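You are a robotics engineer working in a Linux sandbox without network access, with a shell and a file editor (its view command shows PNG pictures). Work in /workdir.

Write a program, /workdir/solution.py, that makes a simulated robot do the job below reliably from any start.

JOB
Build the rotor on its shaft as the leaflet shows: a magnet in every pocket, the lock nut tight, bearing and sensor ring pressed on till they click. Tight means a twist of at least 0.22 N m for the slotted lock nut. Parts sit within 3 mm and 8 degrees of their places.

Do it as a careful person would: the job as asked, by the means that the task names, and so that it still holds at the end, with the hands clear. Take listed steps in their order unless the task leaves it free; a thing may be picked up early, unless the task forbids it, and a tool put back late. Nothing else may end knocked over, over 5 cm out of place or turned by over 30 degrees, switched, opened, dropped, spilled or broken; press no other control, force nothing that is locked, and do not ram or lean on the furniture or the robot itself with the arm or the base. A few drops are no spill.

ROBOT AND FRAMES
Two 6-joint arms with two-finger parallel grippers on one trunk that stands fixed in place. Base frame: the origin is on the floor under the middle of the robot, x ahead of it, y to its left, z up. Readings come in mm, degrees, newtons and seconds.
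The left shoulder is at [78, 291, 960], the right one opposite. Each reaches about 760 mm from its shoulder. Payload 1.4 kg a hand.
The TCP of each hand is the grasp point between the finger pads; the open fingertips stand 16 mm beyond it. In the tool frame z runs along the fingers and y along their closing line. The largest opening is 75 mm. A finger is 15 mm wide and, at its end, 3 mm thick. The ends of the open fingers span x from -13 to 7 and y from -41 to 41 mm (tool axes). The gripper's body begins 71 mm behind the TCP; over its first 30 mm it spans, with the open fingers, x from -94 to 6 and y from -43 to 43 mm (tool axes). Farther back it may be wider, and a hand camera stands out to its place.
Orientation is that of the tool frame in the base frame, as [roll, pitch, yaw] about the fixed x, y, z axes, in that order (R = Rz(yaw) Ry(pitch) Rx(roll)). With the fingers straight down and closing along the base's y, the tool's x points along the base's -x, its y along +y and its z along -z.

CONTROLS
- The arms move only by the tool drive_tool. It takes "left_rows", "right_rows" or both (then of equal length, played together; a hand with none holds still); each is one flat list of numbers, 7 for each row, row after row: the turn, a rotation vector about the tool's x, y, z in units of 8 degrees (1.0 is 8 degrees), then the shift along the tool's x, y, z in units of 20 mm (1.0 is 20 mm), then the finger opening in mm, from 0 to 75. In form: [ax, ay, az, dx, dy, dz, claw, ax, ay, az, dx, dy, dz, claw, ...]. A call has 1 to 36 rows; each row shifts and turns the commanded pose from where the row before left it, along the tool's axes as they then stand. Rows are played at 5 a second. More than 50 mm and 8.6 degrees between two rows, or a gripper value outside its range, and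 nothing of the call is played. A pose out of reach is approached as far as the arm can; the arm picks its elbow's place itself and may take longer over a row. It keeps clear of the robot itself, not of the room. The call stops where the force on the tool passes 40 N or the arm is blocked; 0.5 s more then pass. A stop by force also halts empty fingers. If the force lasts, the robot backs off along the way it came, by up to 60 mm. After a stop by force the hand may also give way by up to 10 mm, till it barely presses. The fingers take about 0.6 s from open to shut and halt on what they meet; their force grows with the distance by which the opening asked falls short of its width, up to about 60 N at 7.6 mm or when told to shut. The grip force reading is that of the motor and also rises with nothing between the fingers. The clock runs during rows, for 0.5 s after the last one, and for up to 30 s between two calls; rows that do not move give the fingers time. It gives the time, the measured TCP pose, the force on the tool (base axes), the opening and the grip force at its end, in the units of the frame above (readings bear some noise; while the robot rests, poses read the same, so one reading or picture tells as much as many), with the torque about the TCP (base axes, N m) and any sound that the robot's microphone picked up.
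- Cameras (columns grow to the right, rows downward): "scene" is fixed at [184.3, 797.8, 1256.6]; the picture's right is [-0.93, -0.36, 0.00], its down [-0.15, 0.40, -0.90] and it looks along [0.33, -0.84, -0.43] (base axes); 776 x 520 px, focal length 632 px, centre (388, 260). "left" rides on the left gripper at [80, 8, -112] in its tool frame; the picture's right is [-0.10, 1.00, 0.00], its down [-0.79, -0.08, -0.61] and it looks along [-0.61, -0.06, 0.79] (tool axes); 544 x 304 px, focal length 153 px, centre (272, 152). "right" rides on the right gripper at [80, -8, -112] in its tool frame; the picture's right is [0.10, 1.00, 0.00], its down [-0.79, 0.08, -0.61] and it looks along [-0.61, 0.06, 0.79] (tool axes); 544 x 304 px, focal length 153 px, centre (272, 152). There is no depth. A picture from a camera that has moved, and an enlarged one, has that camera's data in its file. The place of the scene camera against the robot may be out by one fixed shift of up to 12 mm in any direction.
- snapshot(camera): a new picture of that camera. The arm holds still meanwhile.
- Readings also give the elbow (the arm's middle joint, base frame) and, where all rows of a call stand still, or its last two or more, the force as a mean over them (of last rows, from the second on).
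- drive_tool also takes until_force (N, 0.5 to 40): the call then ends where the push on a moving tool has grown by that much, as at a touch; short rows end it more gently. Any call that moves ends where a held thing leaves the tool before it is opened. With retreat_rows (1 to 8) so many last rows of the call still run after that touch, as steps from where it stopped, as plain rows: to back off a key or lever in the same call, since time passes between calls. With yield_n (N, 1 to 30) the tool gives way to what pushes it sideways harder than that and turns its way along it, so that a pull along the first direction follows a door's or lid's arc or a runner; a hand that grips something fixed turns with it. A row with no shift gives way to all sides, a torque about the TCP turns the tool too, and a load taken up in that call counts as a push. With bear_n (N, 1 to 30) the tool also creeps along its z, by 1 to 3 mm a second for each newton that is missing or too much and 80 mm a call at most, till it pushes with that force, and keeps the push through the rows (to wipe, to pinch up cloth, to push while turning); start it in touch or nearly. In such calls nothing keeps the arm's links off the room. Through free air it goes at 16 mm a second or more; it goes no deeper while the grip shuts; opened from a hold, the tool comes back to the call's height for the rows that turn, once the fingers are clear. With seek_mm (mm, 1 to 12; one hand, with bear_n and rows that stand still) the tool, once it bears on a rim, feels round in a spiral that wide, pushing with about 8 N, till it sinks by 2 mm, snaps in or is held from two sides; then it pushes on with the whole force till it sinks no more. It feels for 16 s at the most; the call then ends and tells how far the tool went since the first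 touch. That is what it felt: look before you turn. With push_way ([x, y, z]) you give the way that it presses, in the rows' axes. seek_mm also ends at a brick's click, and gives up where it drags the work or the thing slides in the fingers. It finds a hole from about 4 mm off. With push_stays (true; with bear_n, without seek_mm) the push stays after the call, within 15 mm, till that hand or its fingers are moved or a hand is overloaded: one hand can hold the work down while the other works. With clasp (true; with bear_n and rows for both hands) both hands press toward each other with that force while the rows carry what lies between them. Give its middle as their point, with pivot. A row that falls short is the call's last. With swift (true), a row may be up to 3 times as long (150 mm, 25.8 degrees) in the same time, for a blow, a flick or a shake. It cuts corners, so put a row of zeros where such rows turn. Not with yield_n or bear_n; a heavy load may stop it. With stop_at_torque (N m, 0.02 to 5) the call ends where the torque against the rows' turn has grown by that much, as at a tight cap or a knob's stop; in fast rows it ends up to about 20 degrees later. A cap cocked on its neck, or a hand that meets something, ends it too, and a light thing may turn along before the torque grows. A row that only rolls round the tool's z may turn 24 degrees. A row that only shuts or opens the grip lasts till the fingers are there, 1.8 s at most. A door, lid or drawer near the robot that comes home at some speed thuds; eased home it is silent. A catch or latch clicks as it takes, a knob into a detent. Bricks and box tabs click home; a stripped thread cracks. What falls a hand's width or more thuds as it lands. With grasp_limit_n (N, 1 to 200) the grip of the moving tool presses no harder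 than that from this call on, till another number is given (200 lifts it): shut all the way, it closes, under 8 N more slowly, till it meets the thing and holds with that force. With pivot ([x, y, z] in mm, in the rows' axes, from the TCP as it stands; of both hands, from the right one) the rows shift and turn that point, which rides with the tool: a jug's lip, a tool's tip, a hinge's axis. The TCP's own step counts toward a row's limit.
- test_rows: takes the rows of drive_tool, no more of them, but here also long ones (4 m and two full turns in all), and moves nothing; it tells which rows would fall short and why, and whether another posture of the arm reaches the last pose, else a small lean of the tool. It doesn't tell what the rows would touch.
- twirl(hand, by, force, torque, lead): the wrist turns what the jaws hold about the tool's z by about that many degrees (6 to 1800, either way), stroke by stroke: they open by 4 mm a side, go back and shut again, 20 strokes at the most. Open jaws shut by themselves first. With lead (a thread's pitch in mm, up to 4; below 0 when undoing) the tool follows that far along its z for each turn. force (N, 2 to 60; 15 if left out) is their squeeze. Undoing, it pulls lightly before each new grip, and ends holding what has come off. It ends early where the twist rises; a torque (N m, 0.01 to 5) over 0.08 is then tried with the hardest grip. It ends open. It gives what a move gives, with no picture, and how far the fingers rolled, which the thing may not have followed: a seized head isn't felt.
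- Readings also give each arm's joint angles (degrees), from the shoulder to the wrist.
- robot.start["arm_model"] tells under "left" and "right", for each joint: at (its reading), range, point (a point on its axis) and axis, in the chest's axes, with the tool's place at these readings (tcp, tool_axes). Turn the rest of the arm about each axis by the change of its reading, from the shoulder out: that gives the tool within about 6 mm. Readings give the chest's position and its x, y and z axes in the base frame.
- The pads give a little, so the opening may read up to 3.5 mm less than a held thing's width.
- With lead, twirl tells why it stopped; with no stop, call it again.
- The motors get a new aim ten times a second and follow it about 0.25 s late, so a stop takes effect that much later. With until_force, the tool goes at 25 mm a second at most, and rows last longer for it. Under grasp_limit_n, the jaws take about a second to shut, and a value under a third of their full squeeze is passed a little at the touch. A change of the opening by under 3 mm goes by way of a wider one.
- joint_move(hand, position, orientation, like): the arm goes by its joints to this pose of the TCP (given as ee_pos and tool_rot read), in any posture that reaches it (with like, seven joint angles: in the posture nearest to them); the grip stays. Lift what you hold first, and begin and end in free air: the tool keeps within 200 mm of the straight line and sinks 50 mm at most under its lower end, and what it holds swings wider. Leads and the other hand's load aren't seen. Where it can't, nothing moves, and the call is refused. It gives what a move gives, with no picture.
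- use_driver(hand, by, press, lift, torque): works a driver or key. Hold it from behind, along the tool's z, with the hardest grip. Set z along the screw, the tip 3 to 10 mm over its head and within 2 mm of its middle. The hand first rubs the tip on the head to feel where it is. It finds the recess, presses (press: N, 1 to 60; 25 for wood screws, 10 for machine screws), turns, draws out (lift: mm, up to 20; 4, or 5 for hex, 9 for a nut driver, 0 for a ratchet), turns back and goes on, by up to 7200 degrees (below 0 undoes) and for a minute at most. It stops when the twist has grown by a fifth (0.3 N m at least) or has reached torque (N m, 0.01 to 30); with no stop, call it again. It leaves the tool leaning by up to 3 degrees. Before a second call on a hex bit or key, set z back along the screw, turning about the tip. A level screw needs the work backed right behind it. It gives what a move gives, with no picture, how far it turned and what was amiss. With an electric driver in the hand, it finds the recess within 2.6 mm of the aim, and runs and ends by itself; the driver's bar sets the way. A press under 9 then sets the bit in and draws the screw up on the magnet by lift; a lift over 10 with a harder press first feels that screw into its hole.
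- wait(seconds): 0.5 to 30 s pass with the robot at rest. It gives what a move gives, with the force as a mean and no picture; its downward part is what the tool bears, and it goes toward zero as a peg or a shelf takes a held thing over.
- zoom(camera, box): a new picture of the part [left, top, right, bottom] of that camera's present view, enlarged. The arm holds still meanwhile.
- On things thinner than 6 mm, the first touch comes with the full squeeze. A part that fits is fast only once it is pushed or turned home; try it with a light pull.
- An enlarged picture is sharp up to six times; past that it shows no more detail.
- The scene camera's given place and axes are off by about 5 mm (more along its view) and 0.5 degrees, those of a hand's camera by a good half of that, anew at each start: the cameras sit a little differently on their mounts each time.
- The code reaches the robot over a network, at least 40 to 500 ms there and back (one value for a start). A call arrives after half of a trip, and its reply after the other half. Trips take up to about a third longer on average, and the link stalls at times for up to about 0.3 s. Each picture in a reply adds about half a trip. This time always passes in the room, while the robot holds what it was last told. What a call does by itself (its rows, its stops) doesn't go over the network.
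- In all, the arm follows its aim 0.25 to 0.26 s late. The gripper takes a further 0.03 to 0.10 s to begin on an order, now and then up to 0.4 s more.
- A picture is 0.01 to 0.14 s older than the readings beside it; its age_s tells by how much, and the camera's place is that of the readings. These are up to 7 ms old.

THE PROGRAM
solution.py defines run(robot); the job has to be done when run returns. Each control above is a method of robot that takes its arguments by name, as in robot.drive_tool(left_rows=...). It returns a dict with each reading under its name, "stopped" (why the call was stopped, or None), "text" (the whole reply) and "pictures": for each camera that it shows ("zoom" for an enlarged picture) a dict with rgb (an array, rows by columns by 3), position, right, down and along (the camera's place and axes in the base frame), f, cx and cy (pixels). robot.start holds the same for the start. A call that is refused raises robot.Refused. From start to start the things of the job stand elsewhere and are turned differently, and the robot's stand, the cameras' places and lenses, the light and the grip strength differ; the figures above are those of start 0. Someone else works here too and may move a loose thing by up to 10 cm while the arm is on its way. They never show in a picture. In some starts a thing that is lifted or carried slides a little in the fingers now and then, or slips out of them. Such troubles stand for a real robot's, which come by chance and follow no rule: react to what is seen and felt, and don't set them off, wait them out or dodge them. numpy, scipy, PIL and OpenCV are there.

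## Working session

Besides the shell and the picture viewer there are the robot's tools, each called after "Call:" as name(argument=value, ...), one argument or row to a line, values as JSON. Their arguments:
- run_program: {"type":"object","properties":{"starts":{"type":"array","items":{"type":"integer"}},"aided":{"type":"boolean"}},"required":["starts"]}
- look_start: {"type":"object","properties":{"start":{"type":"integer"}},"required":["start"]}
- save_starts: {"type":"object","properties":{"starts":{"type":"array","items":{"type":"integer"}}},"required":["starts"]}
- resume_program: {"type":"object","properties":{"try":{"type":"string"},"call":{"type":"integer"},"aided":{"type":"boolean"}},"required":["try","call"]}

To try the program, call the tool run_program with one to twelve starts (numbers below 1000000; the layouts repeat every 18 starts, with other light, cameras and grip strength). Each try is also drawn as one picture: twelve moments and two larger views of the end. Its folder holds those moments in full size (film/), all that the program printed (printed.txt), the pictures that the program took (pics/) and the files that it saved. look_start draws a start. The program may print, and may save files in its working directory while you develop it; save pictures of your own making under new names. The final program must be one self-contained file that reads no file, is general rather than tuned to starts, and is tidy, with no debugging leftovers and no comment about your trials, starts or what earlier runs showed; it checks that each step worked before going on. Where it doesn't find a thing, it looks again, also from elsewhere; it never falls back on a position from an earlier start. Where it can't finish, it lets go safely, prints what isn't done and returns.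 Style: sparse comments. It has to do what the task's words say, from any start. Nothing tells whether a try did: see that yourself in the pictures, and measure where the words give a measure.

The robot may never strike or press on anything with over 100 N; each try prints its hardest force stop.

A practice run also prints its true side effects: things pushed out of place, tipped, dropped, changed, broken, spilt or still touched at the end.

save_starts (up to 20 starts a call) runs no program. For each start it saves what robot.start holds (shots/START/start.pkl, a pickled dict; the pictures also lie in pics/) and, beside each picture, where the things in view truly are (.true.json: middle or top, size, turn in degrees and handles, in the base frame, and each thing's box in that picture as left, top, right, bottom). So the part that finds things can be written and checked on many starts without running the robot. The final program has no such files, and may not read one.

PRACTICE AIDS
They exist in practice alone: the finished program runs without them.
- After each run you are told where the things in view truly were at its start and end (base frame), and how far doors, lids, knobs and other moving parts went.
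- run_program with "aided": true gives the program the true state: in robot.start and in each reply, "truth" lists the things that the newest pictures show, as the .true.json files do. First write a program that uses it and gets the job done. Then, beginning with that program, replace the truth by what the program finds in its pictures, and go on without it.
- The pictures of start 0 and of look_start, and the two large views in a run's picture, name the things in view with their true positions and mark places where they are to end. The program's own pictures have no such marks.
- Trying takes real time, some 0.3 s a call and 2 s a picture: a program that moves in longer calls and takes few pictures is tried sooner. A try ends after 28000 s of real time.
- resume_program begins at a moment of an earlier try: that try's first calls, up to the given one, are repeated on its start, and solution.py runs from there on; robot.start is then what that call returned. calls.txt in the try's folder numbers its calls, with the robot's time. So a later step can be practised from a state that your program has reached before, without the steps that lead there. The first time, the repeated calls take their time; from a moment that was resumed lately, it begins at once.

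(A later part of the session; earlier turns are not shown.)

```bash
cd /workdir; cat src/d_survey.py src/e_arm.py
```

```text
# ---------------------------------------------------------------- finding things on the table

TINTS = {"table": (0, 0), "gold": (0.44, -0.40), "orange": (0.45, -0.16), "blue": (0.17, 0.42),
         "cream": (0.32, -0.11), "white": (0.32, -0.04), "steel": (0.24, 0.07)}
LOOKS = {"fixture": (["orange"], 30, 52, 14), "tray": (["cream", "white"], 0, 40, 11), "disc": (["gold"], 13, 27, 8),
         "stack": (["steel", "white"], 0, 27, 26), "ring": (["blue"], 6, 15, 10),
         "nut": (["steel", "white"], 8, 14, 11), "bearing": (["steel", "white"], 7, 15, 10),
         "magnet": (["steel", "white"], 0, 9, 4)}
CELL = 2.0
GRID = np.stack(np.meshgrid(np.arange(200, 860, CELL), np.arange(-700, 700, CELL), indexing="ij"), -1)
LEAFLET_HALF, LEAFLET_SLOPE = 211.0, np.array([0.5, 0.0, 0.866])


def tint_map(view):
    """For each pixel the index of its tint, judged against the table's colour."""
    logs = np.log(cv2.GaussianBlur(view.rgb, (0, 0), 0.7) + 8)
    chroma = np.dstack([logs[..., 0] - logs[..., 1], logs[..., 2] - logs[..., 1]])
    green = chroma[(chroma[..., 0] < -0.1) & (abs(chroma[..., 1] - 0.07) < 0.22)]
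    if len(green) < 200:
        return np.full(chroma.shape[:2], -1, np.float32)
    chroma = chroma - np.median(green, 0)
    tints = np.argmin([norm(chroma - tint, axis=2) for tint in TINTS.values()], 0).astype(np.float32)
    light, bare = logs.mean(2), tinted(tints, ["table"])
    around = cv2.blur(light * bare, (41, 41)) / (cv2.blur(bare, (41, 41)) + 1e-6)
    tints[(bare > 0) & (light < around - 0.45)] = list(TINTS).index("steel")
    return tints


def tinted(tints, names):
    return np.isin(tints, [list(TINTS).index(n) for n in names]).astype(np.float32)


def annulus_mean(plan, inner, outer):
    k = np.arange(-int(outer / CELL), int(outer / CELL) + 1) * CELL
    r = np.hypot(*np.meshgrid(k, k))
    kernel = ((r >= inner) & (r <= outer)).astype(np.float32)
    return cv2.filter2D(plan, -1, kernel / kernel.sum(), borderType=cv2.BORDER_CONSTANT)


def candidates(view, tints, kind, most=4):
    """Places on the table where the colours suit this kind of thing, likeliest first."""
    names, inner, outer, height = LOOKS[kind]
    uv = view.project(np.dstack([GRID, np.full(GRID.shape[:2], TABLE + height)]))
    seen = view.inside(uv, 1)
    own, bare = (view.sample(tinted(tints, n), uv) * seen for n in (names, ["table"]))
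    reach = 84 if kind == "tray" else outer + 6
    score = annulus_mean(own, inner, outer) * (0.15 + 0.85 * annulus_mean(bare, reach, reach + 10))
    places = []
    while len(places) < most and score.max() > 0.27:
        spot = GRID[np.unravel_index(score.argmax(), score.shape)]
        places.append(spot)
        score[norm(GRID - spot, axis=2) < 1.8 * outer + 10] = 0
    return places


def find_leaflet(views):
    """The pose of the leaflet's foot line, x pointing backwards, and how well it fits."""
    def face(s, t):
        return LEAFLET_SLOPE * t + [0, s, 0]

    across, heights = np.linspace(-1, 1, 12) * (LEAFLET_HALF - 8), (10, 35, 60, 85, 110)
    white = [face(s, 7) for s in across] + [face(k * (LEAFLET_HALF - 6), t) for k in (-1, 1) for t in heights]
    bare = [(-7, s, 0) for s in across] + [face(k * (LEAFLET_HALF + 7), t) for k in (-1, 1) for t in heights]
    probes, sign = np.array(white + bare), np.repeat([1, -1], len(white))
    best, best_score = np.array([700.0, 0.0, 0.0]), 0.0
    for blur, ranges in ((2.5, (np.arange(-160, 161, 10), np.arange(-450, 451, 15), np.arange(-48, 49, 4))),
                         (1.0, (np.arange(-12, 13, 2), np.arange(-18, 19, 3), np.arange(-4, 4.1, 0.5)))):
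        masks = [cv2.GaussianBlur(tinted(t, ["white", "cream"]) - tinted(t, ["table"]), (0, 0), blur) for _, t in views]
        spots = np.array([(best[0] + x, best[1] + y, TABLE) for x in ranges[0] for y in ranges[1]])
        results = []
        for yaw in best[2] + ranges[2]:
            P = spots[:, None] + probes @ rot_z(yaw).T
            score = np.zeros(len(spots))
            for (view, _), mask in zip(views, masks):
                uv = view.project(P)
                score += (view.sample(mask, uv) * view.inside(uv) * sign).mean(1) / len(views)
            results.append((score.max(), *spots[score.argmax(), :2], yaw))
        best_score, *best = max(results)
    return upright(best[0], best[1], TABLE, best[2]), best_score


class Leaflet:
    face = Hull([LEAFLET_SLOPE * t + [x, s * LEAFLET_HALF, 0] for t, x in ((0, 0), (305, 0), (0, 190)) for s in (-1, 1)])

    def hides(self, eye, P, grow):
        return self.face.hides(eye, P, grow)


# ---------------------------------------------------------------- one arm

PLAY = np.array([0.18, 0.0, 0.0, 0.06, 0.16, 0.18])
FRICTION_LAG = np.array([0.35, 1.25, 1.1, 0.9, 0.8, 0.85])
STIFFNESS = np.array([1.4, 1.4, 1.4, 0.175, 0.175, 0.175])  # N m per degree
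USUAL_SAG = np.array([0.0, 0.0, 0.2, 0.4, 0.35, 0.0])  # degrees per N m
PARK = np.array([0.0, -12.0, 100.0, 75.0, 0.0, 0.0])


def jacobian(side, q, point):
    """Shift (mm) and turn (degrees) of a point on the tool, in base axes, for one degree of each joint."""
    shoulder, elbow, knuckle, wrist, M = links(side, q)
    swing = rot_z(q[0])
    axes = np.array([UP, swing[:, 1], swing[:, 1], swing[:, 1],
                     swing @ rot_y(q[1] + q[2] + q[3] - 180)[:, 0], -M[:3, 2]])
    pivots = np.array([SHOULDER[side], shoulder, elbow, knuckle, wrist, wrist])
    return np.vstack([np.radians(np.cross(axes, apply(M, point) - pivots)).T, axes.T])


def yielding(side, q, force, point=(0, 0, 0)):
    """How far the joints give way to a force on the tool."""
    return np.degrees(jacobian(side, q, point)[:3].T @ force) / 1000 / STIFFNESS


def own_weight(side, q):
    """Rough joint torques (N m) from the arm's own weight."""
    shoulder, elbow, knuckle, wrist, M = links(side, q)
    out, across = rot_z(q[0])[:, 0], rot_z(q[0])[:, 1]
    hand = apply(M, [-40, 0, -100])
    masses = [((shoulder + elbow) / 2, 1.0), ((elbow + knuckle) / 2, 1.0), ((knuckle + wrist) / 2, 0.5), (hand, 0.8)]
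    pitch = [sum(m * (c - p) @ out for c, m in masses[i:]) for i, p in enumerate((shoulder, elbow, knuckle))]
    roll = -0.8 * ((hand - wrist) @ across) * math.cos(math.radians(q[1] + q[2] + q[3] - 180))
    return np.array([0, *pitch, roll, 0]) * 9.81e-3


class Arm:
    """Tracks what was commanded, where the links truly are, and how friction makes them trail."""

    def __init__(self, robot, side):
        self.robot, self.side = robot, side
        self.errors = np.zeros(18)
        self.mount = MOUNT[side]
        self.lag = {1: FRICTION_LAG.copy(), -1: FRICTION_LAG.copy()}
        self.play, self.way = np.zeros(6), np.ones(6)
        self.opening, self.weight = 75.0, 0.0
        self.held, self.grip = None, None
        self.clicked = False
        self.q, self.other = None, None
        self.read(robot.start)
        self.aim = self.q.copy()

    def read(self, reply):
        R = Rotation.from_euler("xyz", reply[self.side + "_tool_rot"], degrees=True).as_matrix()
        q = inverse(self.side, frame(reply[self.side + "_ee_pos"], R))
        if q is not None:
            if self.q is not None:
                self.play = np.clip(self.play + q - self.q, -PLAY, PLAY)
            self.q = q
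        self.width = reply[self.side + "_gripper_width"]
        self.torque = reply[self.side + "_ft_torque"][2]
        self.clicked |= any(word in str(reply.get("heard")) for word in ("snap", "click"))
        return reply

    @property
    def joints(self):
        return self.q - self.play

    def bend(self, q, errors):
        return errors[:6] + (USUAL_SAG + errors[6:12]) * own_weight(self.side, q)

    def pose_at(self, q, errors=None):
        errors = self.errors if errors is None else errors
        return forward(self.side, q + self.bend(q, errors)) @ twist(errors[12:])

    @property
    def pose(self):
        return self.pose_at(self.joints)

    @property
    def facing(self):
        return headed(self.grip)

    def solve(self, M):
        true = inverse(self.side, M @ inv(twist(self.errors[12:])))
        if true is None:
            return None
        return true - self.bend(true - self.bend(true, self.errors), self.errors)

    def blockers(self):
        """The hand and the links, as they hide things from another camera."""
        joints = links(self.side, self.joints + self.bend(self.joints, self.errors))[:4]
        shapes = [(HandShape(self.width, 4), self.pose)]
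        for a, b in itertools.pairwise(joints):
            R = Rotation.align_vectors([b - a], [UP])[0].as_matrix()
            shapes.append((Cylinder(48, -35, norm(b - a) + 35), frame(a, R)))
        return shapes

    def sag(self, q):
        return yielding(self.side, q, -UP * self.weight)

    def send(self, aims, openings=None, **options):
        """Commands these joint angles, one row each."""
        openings = [self.opening] * len(aims) if openings is None else openings
        rows, last = [], self.aim
        for aim, opening in zip(aims, openings):
            aim = np.clip(aim, Q_MIN - [0, 0, 8, 0, 0, 0], Q_MAX)
            step = untwist(inv(forward(self.side, last)) @ forward(self.side, aim))
            n = max(1, math.ceil(norm(step[:3]) / 47), math.ceil(norm(step[3:]) / 8.2))
            for a, b in itertools.pairwise(np.linspace(last, aim, n + 1)):
                step = untwist(inv(forward(self.side, a)) @ forward(self.side, b))
                rows.append([*(step[3:] / 8), *(step[:3] / 20), opening])
            last = aim
        self.aim, self.opening = last, openings[-1]
        for i in range(0, len(rows), 36):
            flat = [float(x) for row in rows[i:i + 36] for x in row]
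            reply = self.read(self.robot.drive_tool(**{self.side + "_rows": flat}, **options))
            stopped = reply["stopped"] or "out of reach" in reply["text"]
            if stopped:
                self.other.read(reply)
                for arm in (self, self.other):
                    arm.aim = arm.q - arm.sag(arm.q)
            if self.held and (self.width < 0.8 or "left the tool" in reply["text"]):
                part = self.unload()
                part.lose()
                raise Trouble(f"a {part.kind} slipped out of the {self.side} hand")
            if stopped:
                return False
        return True

    def unload(self):
        part, part.pose = self.held, self.pose @ self.grip
        self.held, self.weight = None, 0.0
        return part

    def drag(self, q):
        """The shoulder's friction grows with its load."""
        return np.array([1, 0.24 + 0.12 * abs(own_weight(self.side, q)[1]), 1, 1, 1, 1])

    def rest(self):
        """The command under which friction holds the arm where it is, with no push."""
        return self.q + (self.lag[1] - self.lag[-1]) / 2 * self.drag(self.q) - self.sag(self.q)

    def lead(self, path, moving=True):
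        """Commands that make the links follow a path of joint angles in spite of friction and play."""
        aims, last = [], self.joints
        slack = self.aim - self.q + self.sag(self.q)
        way, stirred = self.way.copy(), np.zeros(6, bool)
        for q in path:
            go = (abs(q - last) > 0.02) & moving
            way, last, stirred = np.where(go, np.sign(q - last), way), np.where(go, q, last), stirred | go
            lag = np.where(way > 0, self.lag[1], self.lag[-1]) * self.drag(q)
            lag = np.where(abs(q - self.joints) < 0.5, np.maximum(lag, way * slack), lag)
            aims.append(np.where(stirred, q + way * (PLAY + lag) - self.sag(q), self.rest()))
        self.way = way
        return aims

    def follow(self, path, speed=40.0, moving=True, learn=True, ease=0.8):
        """Moves through these joint angles, easing in and out; speed is in mm per row."""
        path = np.vstack([self.joints, path])
        poses = [forward(self.side, q) for q in path]
        steps = [untwist(inv(a) @ b) for a, b in itertools.pairwise(poses)]
        marks = np.cumsum([0] + [max(norm(s[:3]) / speed, norm(s[3:]) / 7.5, 1e-6) for s in steps])
        n = math.ceil((1 + ease / 2) * marks[-1]) + 1
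        t = np.arange(1, n + 1) / n
        t = ((1 - ease) * t + ease * t * t * (3 - 2 * t)) * marks[-1]
        before = self.q
        aims = self.lead(np.array([np.interp(t, marks, column) for column in path.T]).T, moving)
        done = self.send(aims + aims[-1:] * 2)
        if done and learn:
            trail = (self.aim - self.q + self.sag(self.q)) * self.way / self.drag(self.q)
            for j in np.flatnonzero((self.q - before) * self.way > 0.25):
                lag = self.lag[self.way[j]]
                lag[j] += 0.3 * np.clip(trail[j] - lag[j], -0.5, 0.5)
        return done

    def line(self, goal):
        """Joint angles along the straight way from here to this pose."""
        start = self.pose
        step = untwist(inv(start) @ goal)
        n = max(1, math.ceil(norm(step[:3]) / 6), math.ceil(norm(step[3:]) / 4))
        path = [self.solve(between(start, goal, k / n)) for k in range(1, n + 1)]
        if min(map(margin, path)) < 0:
            raise Trouble("a pose is out of reach")
        return path

    def move(self, goal, speed=15.0, learn=True):
        return self.follow(self.line(goal), speed, learn=learn)

    def rise(self, by):
        """Goes straight up, or as nearly so as the arm can."""
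        try:
            self.move(raised(self.pose, by))
        except Trouble:
            self.follow([self.joints - np.eye(6)[1] * self.drift(np.zeros(3))[1] * by], 15)

    def step_for(self, point, shift, turn=0.0, moving=(1, 3, 4, 5)):
        """The change of the joints that shifts a point on the tool; the elbow and the swing are left alone."""
        J = jacobian(self.side, self.joints, point)
        weight = np.array([1, 1, 1 if 1 in moving else 0.1, 0.03, 0.03, 0.5])
        step = np.zeros(6)
        step[list(moving)] = np.linalg.lstsq(J[:, moving] * weight[:, None], np.r_[shift, 0, 0, turn] * weight, None)[0]
        return step

    def drift(self, point):
        """How a point on the tool moves as the shoulder alone lowers it by 1 mm."""
        way = np.cross(rot_z(self.q[0])[:, 1], apply(self.pose, point) - links(self.side, self.q)[0])
        return way / -way[2], math.degrees(1 / -way[2])

    def lower(self, point, by):
        shoulder = np.eye(6)[1]
        self.follow([self.joints + shoulder * self.drift(point)[1] * by], 3, shoulder > 0, learn=False)

    def trim(self, point, miss, turn=0.0):
        """A small correction of a point on the tool: by the wrist, and by the shoulder for the height."""
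        step = self.step_for(point, miss, turn, (1, 3, 4, 5) if abs(miss[2]) > 1 else (3, 4, 5))
        return self.follow([self.joints + step], moving=abs(step) > [0, 0, 0, 0.025, 0.035, 0.15], learn=False)

    def press(self, point, force):
        """Bears straight down on a point with this force, then eases off."""
        push = yielding(self.side, self.q, -UP * force, point)
        self.send([self.rest() + push * k for k in np.linspace(0.1, 1.2, 12).clip(max=1)])
        self.ease()

    def ease(self):
        self.send(np.linspace(self.aim, self.rest(), 5)[1:])

    def jump(self, q):
        """Goes to these joint angles by an absolute command, after which the command is known again."""
        M = forward(self.side, q)
        angles = Rotation.from_matrix(M[:3, :3]).as_euler("xyz", degrees=True)
        self.robot.joint_move(hand=self.side, position=M[:3, 3].tolist(), orientation=angles.tolist())
        self.aim = np.array(q, float)
        self.read(self.robot.wait(seconds=0.8))

    def fingers(self, opening, limit=None):
        options = {} if limit is None else {"grasp_limit_n": limit}
        self.send([self.aim] * 3, [float(opening)] * 3, **options)
```

```bash
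cd /workdir; cat src/f_job.py
```

```text
# ---------------------------------------------------------------- the bench

NEEDED = {"tray": 2, "stack": 2, "disc": 2, "bearing": 1, "ring": 1, "nut": 1}
LEAST_SCORE = {"ring": 0.5, "tray": 0.8, "magnet": 0.52}


class Part:
    def __init__(self, kind, pose):
        self.kind, self.pose = kind, pose
        self.shape = FIXTURE if kind == "fixture" else SHAPES[kind]
        self.built, self.lost = kind == "fixture", False
        self.tray, self.slot = None, None
        self.empty = list(range(6)) if kind == "stack" else []
        self.tried = []

    @property
    def middle(self):
        return apply(self.pose, UP * self.shape.height / 2)

    @property
    def spot(self):
        return self.middle[:2]

    @property
    def askew(self):
        return tilt_of(self.pose) > 5

    def lose(self):
        self.lost, self.tray = True, None

    def outer_points(self):
        return apply(self.pose, self.shape.cloud()[::7])


def levelled(M, z=TABLE):
    return upright(M[0, 3], M[1, 3], z, yaw_of(M))


def zoom_box(view, points, most=6.0):
    uv = view.project(points)
    low, high = uv.min(0), uv.max(0)
    half = view.size / 2 * np.clip(((high - low) / view.size).max(), 1 / most, 1)
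    middle = np.clip((low + high) / 2, half, view.size - half)
    return [float(x) for x in (*(middle - half), *(middle + half))]


def padded(points, pad):
    return np.vstack([points + pad * d for d in np.vstack([np.eye(3), -np.eye(3)])])


class Bench:
    """What stands where, and the two arms that work on it."""

    def __init__(self, robot):
        self.robot = robot
        self.arms = {side: Arm(robot, side) for side in SHOULDER}
        self.arms["left"].other, self.arms["right"].other = self.arms["right"], self.arms["left"]
        self.lens = {name: View(picture) for name, picture in robot.start["pictures"].items()}
        u, _, vt = np.linalg.svd(self.lens["scene"].camera[:3, :3])
        self.lens["scene"].camera[:3, :3] = u @ vt
        self.parts, self.fixture, self.leaflet = [], None, None

    def all(self, kind, built=False):
        return [p for p in self.parts if p.kind == kind and p.built == built]

    def standing(self):
        held = [arm.held for arm in self.arms.values()]
        return [p for p in self.parts if p not in held and not p.lost]

    # ---- looking

    def look(self, camera, points=None, most=6.0):
        """A picture from this camera, enlarged on the given points."""
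        lens, arm = self.lens[camera], self.arms.get(camera)
        if arm:
            lens.camera = arm.pose @ arm.mount
        if points is None:
            picture = self.robot.snapshot(camera=camera)["pictures"][camera]
        else:
            picture = self.robot.zoom(camera=camera, box=zoom_box(lens, points, most))["pictures"]["zoom"]
        view = View(picture, lens.camera.copy())
        if arm:
            view.blockers.append((HandShape(arm.width), arm.pose))
        for other in self.arms.values():
            if other is not arm:
                view.blockers += other.blockers()
        if self.leaflet is not None:
            view.blockers.append((Leaflet(), self.leaflet))
        return view

    def blockers(self, *but):
        return [(p.shape, p.pose) for p in self.parts if p not in but and not p.lost]

    def identify(self, camera, kind, spot):
        """Takes a close look at a place, and gives the pose if a thing of this kind lies there."""
        part = Part(kind, upright(*spot, TABLE))
        variants, symmetry = turns(part.shape.symmetry, 6), part.shape.symmetry
        if kind == "magnet":
            variants = [V @ frame(UP * height / 2) @ base @ frame(-MAGNET_MIDDLE)
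                        for V in turns(symmetry, 10) for base, height in zip(LYING, MAGNET_SIZE)]
        view = self.look(camera, padded(part.outer_points(), 25), 6 if kind == "magnet" else 4)
        sigma = [25, 25, 3 if self.leaflet is not None else 10, 1, 1, 10] if kind != "magnet" else [5] * 6
        fit = locate(view, part.shape, part.pose, sigma, 16, variants, self.blockers(), 6)
        whole = len(part.shape.edges(apply(inv(fit.pose), view.camera[:3, 3])))
        if fit.score < LEAST_SCORE.get(kind, 0.62) or fit.count < (0.85 if kind == "tray" else 0.6) * whole:
            return None
        if kind == "nut" and locate(view, SHAPES["bearing"], fit.pose, sigma, 4).score > fit.score:
            return None
        others = [p for p in self.standing() if p.kind != "magnet"]
        return None if any(norm(p.spot - fit.pose[:2, 3]) < p.shape.radius + 8 for p in others) else fit.pose

    def search(self, camera, kind, view):
        """The poses of things of this kind that the camera shows and that are not known yet."""
        for spot in candidates(view, tint_map(view), kind, 25 if kind == "magnet" else 5):
            if view.blocked(np.array([[*spot, TABLE + LOOKS[kind][3]]]), view.blockers + self.blockers()).any():
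                continue
            if any(norm(p.spot - spot) < (12 if p.kind == "magnet" else 25) for p in self.standing()):
                continue
            pose = self.identify(camera, kind, spot)
            if pose is not None:
                yield pose

    def missing(self):
        return [kind for kind, n in NEEDED.items() if sum(p.kind == kind for p in self.parts) < n]

    def viewpoints(self):
        """Moves the arms from one lookout to the next, giving the camera that has a new view."""
        yield "scene"
        for x, y, z, yaw in ((330, 200, 1010, -25), (330, 380, 1010, 20), (480, 200, 960, 0), (430, 60, 990, -10),
                             (470, 380, 940, -45)):
            for side, sign in (("left", 1), ("right", -1)):
                arm = self.arms[side]
                q = arm.solve(frame((x, y * sign, z), leaning(yaw * sign, 0 if x < 400 else 15)))
                if margin(q) > 2 and not arm.held:
                    self.travel(arm, q, 0)
                    yield side
            yield "scene"

    def survey(self):
        for arm in self.arms.values():
            arm.jump(self.park_joints(arm))
        for camera in self.viewpoints():
            pose = next(self.search(camera, "fixture", self.look(camera)), None)
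            if pose is not None:
                break
        else:
            raise Trouble("the fixture was not found")
        self.fixture = Part("fixture", pose)
        self.parts = [self.fixture]
        views = self.calibrate()
        views.append(self.look("scene"))
        self.leaflet, _ = find_leaflet([(view, tint_map(view)) for view in views])
        for camera in self.viewpoints():
            view = self.look(camera)
            for kind in self.missing():
                for pose in self.search(camera, kind, view):
                    self.parts.append(Part(kind, levelled(pose)))
                    if kind not in self.missing():
                        break
            if not self.missing():
                break
        else:
            raise Trouble("not found: " + ", ".join(self.missing()))
        for tray in self.all("tray"):
            for slot in TRAY_SLOTS:
                magnet = Part("magnet", tray.pose @ slot)
                magnet.tray, magnet.slot = tray, slot
                self.parts.append(magnet)

    # ---- calibration

    def calibrate_mount(self, arm):
        """Finds the camera's place on the hand from the sight of the open fingers."""
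        hand = HandShape(arm.width)
        view = self.look(arm.side, padded(apply(arm.pose, [(0, -50, 16), (0, 50, 16), (0, 0, -35)]), 8), 3)
        view.blockers = []
        fit = locate(view, hand, arm.pose, [5, 5, 5, 0.4, 0.4, 0.4], 12)
        if fit.score > 0.7:
            arm.mount = inv(fit.pose) @ view.camera
        return fit.score > 0.7

    def lookouts(self, arm):
        centre = self.fixture.pose[:3, 3]
        out = bearing_from(arm.side, centre)
        for turn, lean, z, near in ((0, 0, 990, 230), (50, 15, 950, 90), (75, 25, 960, 70), (0, 40, 935, 70),
                                    (-70, 25, 960, 70), (-35, 10, 945, 110), (15, 5, 900, 180)):
            for back in range(near, 300, 15):
                p = centre - rot_z(out + turn / 2)[:, 0] * back
                q = arm.solve(frame((p[0], p[1], z), leaning(out + turn, lean)))
                if margin(q) > 3:
                    yield q
                    break

    def calibrate(self):
        """Fits each arm's joint errors, and the fixture's pose, to views of the fixture."""
        sightings, close_views, wide_views = [], [], []
        first = self.fixture.pose[:3, 3].copy()
        self.fixture.pose = levelled(self.fixture.pose)
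        tilts = [twist([0, 0, 0, a, b, 0]) for a in (-4, -2, 0, 2, 4) for b in (-4, -2, 0, 2, 4)]
        for arm in self.arms.values():
            arm.fingers(75)
            calibrated = False
            for k, q in enumerate(list(self.lookouts(arm))):
                self.travel(arm, q)
                calibrated = calibrated or self.calibrate_mount(arm)
                if k == 0:
                    wide_views.append((arm, arm.joints, self.look(arm.side)))
                pad = 50 if k < 2 else 20
                view = self.look(arm.side, padded(self.fixture.outer_points(), pad), 3)
                fit = locate(view, FIXTURE, self.fixture.pose, [20, 20, 20, 4, 4, 10], pad + 10, turns(90, 6))
                fit = locate(view, FIXTURE, fit.pose, [20, 20, 20, 4, 4, 10], 8, tilts, keep=4)
                if fit.score > 0.65 and calibrated:
                    sightings.append((arm, arm.joints, inv(arm.pose) @ fit.pose))
                    close_views.append((view, fit.pose))
                    self.adjust(sightings, first[:2])
            if sum(s[0] is arm for s in sightings) < 3:
                raise Trouble(f"the {arm.side} camera gets no clear view of the fixture")
        self.fixture.pose = self.fixture.pose @ upright(0, 0, 0, self.key_turn(close_views))
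        self.park(arm)
        view = self.look("scene", padded(self.fixture.outer_points(), 30), 4)
        fit = locate(view, FIXTURE, self.fixture.pose, [12, 12, 12, 0.5, 0.5, 0.5], 25)
        if fit.score > 0.65 and fit.count > 150:
            self.lens["scene"].camera[:3, 3] += (self.fixture.pose - fit.pose)[:3, 3]
        for arm, q, view in wide_views:
            view.camera = arm.pose_at(q) @ arm.mount
        return [view for _, _, view in wide_views]

    def adjust(self, sightings, rough_spot):
        spread = np.repeat([2.5, 0.15, 0.7, 0.25], [6, 6, 3, 3])
        arms = list(self.arms.values())

        def misfit(x):
            errors = dict(zip(arms, x[3:].reshape(2, 18)))
            rows = [(x[:2] - rough_spot) / 15] + [e / spread for e in errors.values()]
            for arm, q, seen in sightings:
                d = untwist(inv(upright(x[0], x[1], TABLE, x[2])) @ arm.pose_at(q, errors[arm]) @ seen)
                d[5] = wrap(d[5], 90)
                rows.append(d / [0.6, 0.6, 0.5, 0.15, 0.15, 0.2])
            return np.concatenate(rows)

        start = np.r_[self.fixture.spot, yaw_of(self.fixture.pose), arms[0].errors, arms[1].errors]
        x = least_squares(misfit, start, loss="soft_l1", max_nfev=15).x
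        self.fixture.pose = upright(x[0], x[1], TABLE, x[2])
        arms[0].errors, arms[1].errors = x[3:].reshape(2, 18)

    def key_turn(self, close_views):
        """Which of the four gaps between the bolts the shaft's black key faces."""
        darkness = {turn: [0.4] for turn in (0, 90, 180, 270)}
        key = np.array([(10.2, 0, z) for z in range(60, 106, 5)])
        for view, seen in close_views:
            base = apply(seen, circle(33, 14)[:, :3])
            light = np.median(view.sample(view.rgb, view.project(base)))
            for turn, marks in darkness.items():
                M = seen @ upright(0, 0, 0, turn - 90 * round(wrap(yaw_of(seen) - yaw_of(self.fixture.pose)) / 90))
                P = apply(M, key)
                P = P[~view.blocked(P, view.blockers + [(Cylinder(8.7, 38, 116), M)], 0.6)]
                if len(P) > 3:
                    marks.append(np.mean(view.sample(view.rgb, view.project(P)).mean(1) < 0.4 * light))
        return max(darkness, key=lambda turn: np.mean(darkness[turn]))

    # ---- getting about

    def obstacles(self, *but):
        clouds = [apply(p.pose, p.shape.cloud()) for p in self.standing() if p not in but]
        if self.leaflet is not None:
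            rim = [LEAFLET_SLOPE * t + [0, s * LEAFLET_HALF, 0] for s in (-1, 1) for t in range(0, 306, 8)]
            clouds.append(apply(self.leaflet, rim))
        return np.vstack(clouds) if clouds else np.zeros((0, 3))

    def floor(self, spot):
        """The height of whatever is uppermost at this spot."""
        cloud = self.obstacles()
        return cloud[norm(cloud[:, :2] - spot, axis=1) < 4.5, 2].max(initial=TABLE)

    def clearance(self, M, width, cloud, load=None):
        """Room between the hand at this pose and the things; the hand's body counts as 5 mm larger."""
        hand = HandShape(width)
        P = apply(inv(M), cloud)
        P = P[(abs(P - [0, 0, -85]) < [130, 90, 145]).all(1)]
        room = [25.0, room_to_stand(M)]
        if len(P):
            room += [hull.distance(P - shift).min() for hull, shift in hand.pieces]
            room += [hull.distance(P).min() - 5 for hull, _ in hand.body]
        corners = apply(M, hand.corners())
        room.append(corners[-32:, 2].min() - TABLE - 2)
        if load is not None:
            carried = apply(M, load)
            corners = np.vstack([corners, carried])
            if len(P):
                room.append(norm(P[:, None] - load[None], axis=2).min() - 5)
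        if self.leaflet is not None:
            room.append(Leaflet.face.distance(apply(inv(self.leaflet), corners)).min() - 3)
        return min(room)

    def park_joints(self, arm):
        return PARK + [35 if arm.side == "left" else -35, 0, 0, 0, 0, 0]

    def parked(self, arm):
        return abs(arm.joints - self.park_joints(arm)).max() < 6

    def park(self, arm):
        if not self.parked(arm):
            self.follow_route(arm, self.park_joints(arm))

    def travel(self, arm, goal, opening=None):
        """Takes the arm through free air to these joint angles, with the other one out of the way."""
        for other in self.arms.values():
            if other is not arm:
                self.park(other)
        if opening is not None:
            arm.opening = float(opening)
        self.follow_route(arm, goal)

    def follow_route(self, arm, goal):
        def lifted(q, z):
            p = arm.pose_at(q)[:3, 3] - SHOULDER[arm.side]
            return q - [0, max(0.0, math.degrees((z - SHOULDER[arm.side][2] - p[2]) / norm(p))), 0, 0, 0, 0]

        def drawn_in(q):
            return np.r_[q[0], PARK[1:4], q[4:]]

        start, cloud = arm.joints, self.obstacles()
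        load = apply(arm.grip, arm.held.shape.cloud()[::23]) if arm.held else None
        width = max(arm.width, arm.opening)

        def room(q):
            M = arm.pose_at(q)
            return min(self.clearance(M, width, cloud, load), M[2, 3] - TABLE - 35)

        routes = [[goal]] + [[lifted(start, z), lifted(goal, z), goal] for z in (860, 950, 1010)]
        routes += [[lifted(start, z), drawn_in(start), drawn_in(goal), lifted(goal, z), goal] for z in (950, 0)]
        ends, best = (room(start), room(goal)), None
        for route in routes:
            path = [q for a, b in itertools.pairwise([start] + route)
                    for q in np.linspace(a, b, int(abs((b - a) * [1, 1, 0.7, 0.5, 0.4, 0.3]).max() / 1.5) + 2)[1:]]
            places = np.array([forward(arm.side, q)[:3, 3] for q in [start] + path])
            gone = np.cumsum(norm(np.diff(places, axis=0), axis=1))
            wanted = np.minimum(20, np.minimum(ends[0] + 0.15 * gone, ends[1] + 0.15 * (gone[-1] - gone))) - 2
            spare = min(room(q) - w for q, w in zip(path, wanted))
            if best is None or spare > best[0]:
                best = spare, path
            if spare >= 0:
                break
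        if not arm.follow(best[1]):
            arm.jump(lifted(arm.q, 960))
            raise Trouble(f"the {arm.side} arm was stopped on its way")
```

```bash
cd /workdir; cat src/g_pick.py src/h_build.py
```

```text
# ---------------------------------------------------------------- picking up and setting down

# height, setback and aside place the fingertips' corner, from the middle of the part's foot
Grip = collections.namedtuple("Grip", "width opening height setback squeeze weight aside", defaults=[0.0])
Way = collections.namedtuple("Way", "cost arm lean grip heading")
Plan = collections.namedtuple("Plan", "cost pick put stage")

GRIPS = {"disc": Grip(58.0, 75, 1.8, 2.0, 40, 1.5), "stack": Grip(58.0, 75, 14.0, 2.0, 60, 3.6),
         "nut": Grip(30.0, 44, 3.2, 3.0, 60, 0.4), "bearing": Grip(32.0, 46, 2.5, 3.0, 60, 0.4),
         "ring": Grip(34.0, 48, 2.5, 3.0, 60, 0.1), "magnet": Grip(16.6, 27, 14.5, 1.2, 60, 0.1)}
FACE_GRIP = Grip(4.6, 16, 14.5, 4.0, 60, 0.1)
GRIP_ANGLES = {"disc": (10, 360), "stack": (10, 360), "magnet": (90, 180)}  # step and period
LEANS = range(5, 56, 5)
HOVER = 50.0
RELAY_COST = 14.0
FINGER_CORNER = np.array([FINGER_EDGE, 0, FINGER_TIP])


def hand_on(grip, lean):
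    """The tool's pose on an upright part whose x is along the hand's heading."""
    R = leaning(0, lean)
    return frame([-grip.setback, grip.aside, grip.height] - R @ FINGER_CORNER, R)


def facing(pose, way):
    return upright(*pose[:3, 3], way.heading)


def hand_at(pose, way):
    return facing(pose, way) @ hand_on(way.grip, way.lean)


def squared(grip):
    """A magnet's pose in the hand once the pads have pressed its sides square to them."""
    k = np.argmax(abs(grip[1, :3]))
    R = rot(np.degrees(np.cross(grip[:3, k], [0, np.sign(grip[1, k]), 0]))) @ grip[:3, :3]
    return frame(apply(grip, MAGNET_MIDDLE) * [1, 0, 1], R) @ frame(-MAGNET_MIDDLE)


def charged(ways, extra):
    return {key: way._replace(cost=way.cost + extra(way)) for key, way in ways.items()}


def repeats(way, tried):
    """A charge for ways that resemble those that came to nothing."""
    return sum(4.0 for t in tried if t.arm is way.arm and abs(t.lean - way.lean) < 8 and abs(wrap(t.heading - way.heading)) < 20)


def paired(ways_out, ways_in, weight=2.0):
    """The cheapest pair of ways that hold the part alike, or None."""
    plans = [Plan(ways_out[k].cost + weight * ways_in[k].cost, ways_out[k], ways_in[k], None)
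             for k in ways_out if k in ways_in]
    return min(plans, key=lambda p: p.cost, default=None)


class Picker(Bench):

    def strain(self, arm, M, heading, rise):
        """How awkward this tool pose is, up to rise mm above it; infinite if out of reach."""
        aside = wrap(heading - bearing_from(arm.side, M[:3, 3]))
        spare = -1 if abs(aside) > 115 else min(margin(arm.solve(raised(M, dz))) for dz in (0, rise))
        if spare < 3 or room_to_stand(M) < 3:
            return math.inf
        return (aside / 55) ** 2 + max(0.0, 10 - spare) ** 2 / 15

    def crowding(self, M, width, cloud, least):
        room = min(self.clearance(raised(M, dz), width, cloud) for dz in (0, 12, 30))
        return math.inf if room < least else max(0.0, least + 7 - room) ** 2 / 12

    def ways(self, kind, pose, cloud, rise=HOVER, stance=None, known=None):
        """The best way to hold a part at this pose, for each arm, lean and angle between hand and part.

        stance(facing, grip) gives the part's pose, the fingers' opening and the least room, if not the usual ones.
        """
        step, period = GRIP_ANGLES.get(kind, (10, 10))
        best, known = {}, {} if known is None else known
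        for angle, lean in itertools.product(range(0, 360, step), LEANS):
            grip = FACE_GRIP if kind == "magnet" and angle % 180 else GRIPS[kind]
            heading = yaw_of(pose) + angle
            name = grip, round(heading) % 360, lean
            if name not in known:
                at = upright(*pose[:3, 3], heading)
                at, width, least = stance(at, grip) if stance else (at, grip.opening, 1.0)
                M = at @ hand_on(grip, lean)
                costs = np.array([self.strain(arm, M, heading, rise) for arm in self.arms.values()])
                if costs.min() < math.inf:
                    costs += self.crowding(M, width, cloud, least) + (max(0, lean - 30) / 14) ** 2
                known[name] = costs
            for arm, cost in zip(self.arms.values(), known[name]):
                key = arm, lean, angle % period
                if cost < (best[key].cost if key in best else math.inf):
                    best[key] = Way(cost, arm, lean, grip, heading)
        return best

    def ways_out(self, part):
        return charged(self.ways(part.kind, part.pose, self.obstacles(part)), lambda way: repeats(way, part.tried))

    def free_spots(self, part):
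        """Clear places on the table, some within reach of both arms."""
        spots = lattice(range(330, 560, 15), range(-450, 451, 15))
        room = cKDTree(self.obstacles(part)[:, :2]).query(spots)[0]
        wanted = 35 + GRIPS[part.kind].opening / 2
        anchors = [(400, y) for y in (0, 110, -110, 280, -280)]
        return [spots[np.argmin(norm(spots - a, axis=1) + 20 * (wanted - room).clip(0))] for a in anchors]

    def plan(self, part, ways_in):
        """How to hold the part for its goal: at once, or after setting it down elsewhere."""
        ways_out = self.ways_out(part)
        best = paired(ways_out, ways_in)
        if best and best.cost < RELAY_COST + 2 * min(way.cost for way in ways_in.values()):
            return best
        cloud = self.obstacles(part)
        for spot in self.free_spots(part):
            known = {}
            for yaw in range(0, GRIP_ANGLES.get(part.kind, (10, 10))[1], 10):
                stage = upright(*spot, TABLE, yaw)
                ways = self.ways(part.kind, stage, cloud, known=known)
                first, second = paired(ways_out, ways, 1), paired(ways, ways_in)
                cost = first.cost + second.cost + RELAY_COST if first and second else math.inf
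                if cost < (best.cost if best else math.inf):
                    best = Plan(cost, first.pick, first.put, stage)
        if best is None:
            raise Trouble(f"a {part.kind} lies where no hand can take it")
        return best

    def sight_tray(self, view, tray, span):
        sigma = [span, span, 3, 0.7, 0.7, span / 2]
        fit = locate(view, SLOTTED_TRAY, tray.pose, sigma, span, turns(12, 4) if span > 8 else None, self.blockers(tray))
        return fit.pose if fit.score > 0.6 and fit.count > 50 else None

    def move_tray(self, tray, pose):
        tray.pose = pose
        for magnet in self.parts:
            if magnet.tray is tray:
                magnet.pose = pose @ magnet.slot

    def sight(self, arm, part, span=14.0):
        """Measures a resting part from this hand; a magnet on a tray is measured by its tray."""
        if part.tray:
            pose = self.sight_tray(self.look(arm.side, padded(part.tray.outer_points(), span)), part.tray, span)
            if pose is not None:
                self.move_tray(part.tray, pose)
            return pose is not None
        view = self.look(arm.side, padded(part.outer_points(), span + 4), 5)
        variants = turns(part.shape.symmetry, 6) if span > 8 and part.kind != "magnet" else None
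        sigma = spread(part.pose, span, 0.7 if part.kind == "magnet" else 1.5, 0.5, 4)
        fit = locate(view, part.shape, part.pose, sigma, span, variants, self.blockers(part), 6)
        if fit.score < LEAST_SCORE.get(part.kind, 0.62) - 0.07 or fit.count < 40:
            return False
        part.pose = fit.pose if part.askew else levelled(fit.pose, fit.pose[2, 3])
        return True

    def approach(self, part, way):
        """Brings the open hand over the part and measures it; gives the way as it now lies, or None if it has moved."""
        arm, planned = way.arm, part.pose
        self.travel(arm, arm.solve(raised(hand_at(planned, way), HOVER)), way.grip.opening)
        if not self.sight(arm, part):
            part.tried.append(way)
            (part.tray or part).lose()
            raise Trouble(f"a {part.kind} is not where it was")
        turn = yaw_of(part.pose @ inv(planned)) if part.kind in GRIP_ANGLES and not part.askew else 0
        if abs(turn) < 6 and norm((part.pose - planned)[:2, 3]) < 10:
            return way._replace(heading=way.heading + turn)

    def fetch(self, part, ways_in):
        """Gets a part into a hand so that it suits one of the ways to put it in; gives that way."""
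        for _ in range(6):
            plan = self.plan(part, ways_in)
            note("PLAN", part.kind, plan.cost, plan.pick.arm.side, plan.pick[2], plan.pick.grip.width, plan.pick.heading,
                 plan.put.heading, plan.stage is not None and plan.stage[:2, 3])
            way = self.approach(part, plan.pick)
            if way:
                self.grab(part, way)
                if plan.stage is None:
                    return plan.put
                self.set_down(way.arm, facing(plan.stage, plan.put))
        raise Trouble(f"a {part.kind} could not be picked up")

    def steer(self, arm, goal, point, within):
        """Brings the tool to the goal, judged at a point in the tool's axes, mostly with the wrist alone."""
        for _ in range(4):
            miss = apply(goal, point) - apply(arm.pose, point)
            turn = rotvec(goal[:3, :3] @ arm.pose[:3, :3].T)
            if norm(miss[:2]) < within and abs(miss[2]) < max(within, 0.8) and norm(turn) < 2:
                return
            if norm(miss[:2]) > 4 or abs(miss[2]) > 4 or norm(turn) > 2:
                arm.move(goal, 8)
            else:
                arm.trim(point, miss, turn[2])

    def headroom(self, p):
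        """How far a thing at this place has to rise to be clear of its support and of the shaft."""
        near = self.fixture and norm(p[:2] - self.fixture.spot) < 45
        return max(35.0, TABLE + SHAFT_TOP + 14 - p[2] if near else 0.0)

    def grab(self, part, way):
        """From above the part, closes the fingers on it and lifts it."""
        arm, grip = way.arm, way.grip
        arm.move(raised(hand_at(part.pose, way), part.outer_points()[:, 2].max() - part.pose[2, 3] - grip.height + 5))
        if not part.tray:
            self.sight(arm, part, 6)
        goal = hand_at(part.pose, way)
        arm.move(raised(goal, 1.5), 8)
        self.steer(arm, goal, FINGER_CORNER, 1.2)
        arm.fingers(0, grip.squeeze)
        note("width", arm.width)
        if not max(0.8, grip.width - (3 if part.kind == "magnet" else 5)) < arm.width < grip.width + 1.5:
            part.tried.append(way)
            part.lose()
            raise Trouble(f"the fingers missed a {part.kind}")
        if part.tray and way.lean <= 35:
            self.sight(arm, part, 5)
        arm.held, arm.grip, arm.weight = part, inv(arm.pose) @ part.pose, grip.weight
        part.tray, part.tried = None, []
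        if part.kind == "magnet":
            arm.grip = squared(arm.grip)
        else:
            arm.grip[1, 3] = 0
        arm.rise(self.headroom(part.pose[:3, 3]))
        self.check_hold(arm, span=6)

    def check_hold(self, arm, view=None, span=2.5):
        """Measures how the held part sits in the fingers."""
        part = arm.held
        part.pose = arm.pose @ arm.grip
        view = view or self.look(arm.side, padded(part.outer_points(), 10), 5)
        if part.kind == "magnet":
            return part.askew or self.check_slide(arm, view)
        sigma = [1, 1, span, 1.5, 1.5, 0.1 if part.kind == "disc" else 1.5] if not part.askew else [2, 2, span, 6, 6, 2]
        fit = locate(view, part.shape, part.pose, sigma, span, None, self.blockers(part))
        if fit.score < 0.5:
            return False
        part.pose, arm.grip = fit.pose, inv(arm.pose) @ fit.pose
        return True

    def check_slide(self, arm, view):
        """A magnet's mirror faces tell little more than how far it has slid along its length."""
        magnet = arm.held
        slides = [frame((0, 0, dz)) for dz in (0, -2, -4, -6, -8, 2)]
        fit = locate(view, magnet.shape, magnet.pose, [0.3, 0.3, 1.5, 0.3, 0.3, 0.3], 1, slides, self.blockers(magnet), 6)
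        slide = (inv(magnet.pose) @ fit.pose)[2, 3]
        if fit.score > 0.5 and abs(slide) > 1.5:
            arm.grip = arm.grip @ frame((0, 0, slide))
        return fit.score > 0.5

    def set_down(self, arm, place, base=None):
        """Rests the held part at this place, whose x is the hand's heading: on its foot, or on another base."""
        def foot():
            return headed(arm.grip if base is None else arm.grip @ base)

        self.travel(arm, arm.solve(raised(place, 30) @ inv(foot())))
        self.check_hold(arm, span=6)
        arm.move(raised(place, 3) @ inv(foot()), 8)
        for _ in range(3):
            height = (arm.pose @ foot())[2, 3] - TABLE
            if height > -0.3:
                arm.lower(foot()[:3, 3], height + 1.5)
        rest = levelled(arm.pose @ foot()) @ inv(foot()) @ arm.grip
        self.let_go(arm, arm.width + 14).pose = rest
        arm.rise(35)

    def let_go(self, arm, opening):
        part = arm.unload()
        arm.send([arm.rest()] * 5, [0.0] * 2 + [min(float(opening), 75.0)] * 3)
        return part


# ---------------------------------------------------------------- discs and stacks

COLLAR = 51.0
KEY_TOP = 113.0
LEDGES = [SHAFT_TOP, 142.0, 131.0, 116.0, KEY_TOP]
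SLACK = {"disc": 3.0, "stack": 3.0, "nut": 2.5, "bearing": 1.3, "ring": 0.7}


class Builder(Picker):

    def built(self):
        return [p for p in self.parts if p.built]

    def top_stack(self):
        return max(self.all("stack", True), key=lambda p: p.pose[2, 3])

    def top(self):
        """Height above the table at which the next part will sit."""
        return COLLAR + sum(p.shape.height for p in self.built() if p.kind in ("disc", "stack"))

    def drop(self, way):
        """How far above its seat a part must be let go for the hand to clear the shaft's end."""
        room = 72 / math.cos(math.radians(way.lean)) + way.grip.height - 3
        return max(0.0, SHAFT_TOP - self.top() - room)

    def ways_onto_shaft(self, kind):
        seat = self.fixture.pose @ frame((0, 0, self.top()))
        ways = self.ways(kind, seat, self.obstacles(*self.built()), SHAFT_TOP + 16 - self.top())
        return charged(ways, lambda way: (min(0, way.lean - 25) / 20) ** 2 + (self.drop(way) / 17) ** 2)

    def see_shaft(self, arm, part=None):
        """The fixture's pose as this hand sees it now; a held part is measured in the same picture."""
        shape, top = FIXTURE, self.top()
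        points = circle(48, 14, step=20)[:, :3]
        capped = top > KEY_TOP and not (part and part.kind == "disc")
        if capped:
            body = Cylinder(29, COLLAR, top)
            shape = Shape([FIXTURE.fixed, circle(29, top, step=2), circle(29, top - 8, step=2)],
                          FIXTURE.solids + [body], FIXTURE.round_solids + [body])
            points = np.vstack([circle(29, top - 14, step=15)[:, :3], [0, 0, SHAFT_TOP]])
        points = apply(self.fixture.pose, points)
        if arm.held:
            arm.held.pose = arm.pose @ arm.grip
        if arm.held or part:
            points = np.vstack([points, (arm.held or part).outer_points()])
        view = self.look(arm.side, padded(points, 5))
        if arm.held:
            self.check_hold(arm, view, 6)
        covered = [p for p in self.built() if capped and p.kind in ("disc", "stack", "magnet")]
        fit = locate(view, shape, self.fixture.pose, [3, 3, 2, 0.3, 0.3, 0.5], 6, None, self.blockers(self.fixture, *covered))
        return (fit.pose if fit.score > 0.5 else self.fixture.pose), view

    def measure(self, arm, part):
        """How high a part that was let go sits on the shaft, and the fixture's pose as seen with it."""
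        F, view = self.see_shaft(arm, part)
        prior, sigma = F @ inv(self.fixture.pose) @ part.pose, [0.5, 0.5, 4, 0.4, 0.4, 5]
        fit = locate(view, part.shape, prior, sigma, 4, turns(90, 6) if part.kind == "nut" else None, self.blockers(part), 6)
        if fit.score < 0.45:
            return None, F
        part.pose = self.fixture.pose @ inv(F) @ fit.pose
        return (inv(F) @ fit.pose)[2, 3], F

    def thread_on(self, arm, until):
        """Works the held part down over the shaft's steps, to below this height; gives the fixture's pose for it."""
        kind, foot = arm.held.kind, arm.grip[:3, 3]
        turn = upright(0, 0, 0, 0 if kind in GRIP_ANGLES else yaw_of(inv(self.fixture.pose) @ arm.pose @ arm.grip))
        twists, pushes = itertools.cycle([-5, 5, -10, 10]), itertools.cycle([2.5, 4.5, 7.0])
        for k in range(24):
            F = self.see_shaft(arm)[0] @ turn
            at = inv(F) @ arm.held.pose
            height, off = at[2, 3], at[:3, 3] * [1, 1, 0]
            note("at", untwist(at))
            if height < until:
                return F @ upright(0, 0, 0, yaw_of(at))
            resting = min(abs(height - z) for z in LEDGES) < 1.0
            if height > SHAFT_TOP + 1 and k < 4 and (norm(off) > SLACK[kind] or tilt_of(at) > 2):
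                self.steer(arm, F @ frame((0, 0, SHAFT_TOP + 4)) @ inv(arm.grip), foot, SLACK[kind] / 2)
            elif resting and height < KEY_TOP + 1:
                arm.move(F @ upright(0, 0, KEY_TOP - 7, next(twists)) @ inv(arm.grip), 2)
            elif resting:
                push = F[:3, :3] @ (-off * (1 + next(pushes) / max(norm(off), 0.3)) - 6 * UP)
                arm.follow([arm.joints + arm.step_for(foot, push)], 1.5, learn=False)
            elif kind == "ring":
                arm.lower(foot, height - until + 3)
            else:
                below = max(until - 4, next(z for z in (137, 123, 106) if z < height - 3))
                arm.move(F @ frame((0, 0, below)) @ inv(arm.grip), 5, learn=False)
        raise Trouble(f"a {kind} does not go down the shaft")

    def add_keyed(self, kind):
        ways_in = self.ways_onto_shaft(kind)
        plans = {p: paired(self.ways_out(p), ways_in) for p in self.all(kind)}
        part = min(plans, key=lambda p: plans[p].cost if plans[p] else math.inf)
        way = self.fetch(part, ways_in)
        arm, seat = way.arm, self.top()
        self.travel(arm, arm.solve(self.fixture.pose @ frame((0, 0, SHAFT_TOP + 16)) @ inv(arm.grip)))
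        F = self.thread_on(arm, max(KEY_TOP - 4, seat + 1))
        arm.move(F @ frame((0, 0, seat + self.drop(way))) @ inv(arm.grip), 8, learn=False)
        self.let_go(arm, 75)
        part.pose, part.built = self.fixture.pose @ frame((0, 0, seat)), True
        arm.rise(25)
        height, _ = self.measure(arm, part)
        note("SEAT", seat, height)
        if height is None or height > seat + 1.8:
            part.built = False
            part.lose()
            raise Trouble(f"a {kind} is not seen on its seat")
        part.pose = self.fixture.pose @ frame((0, 0, seat))
```

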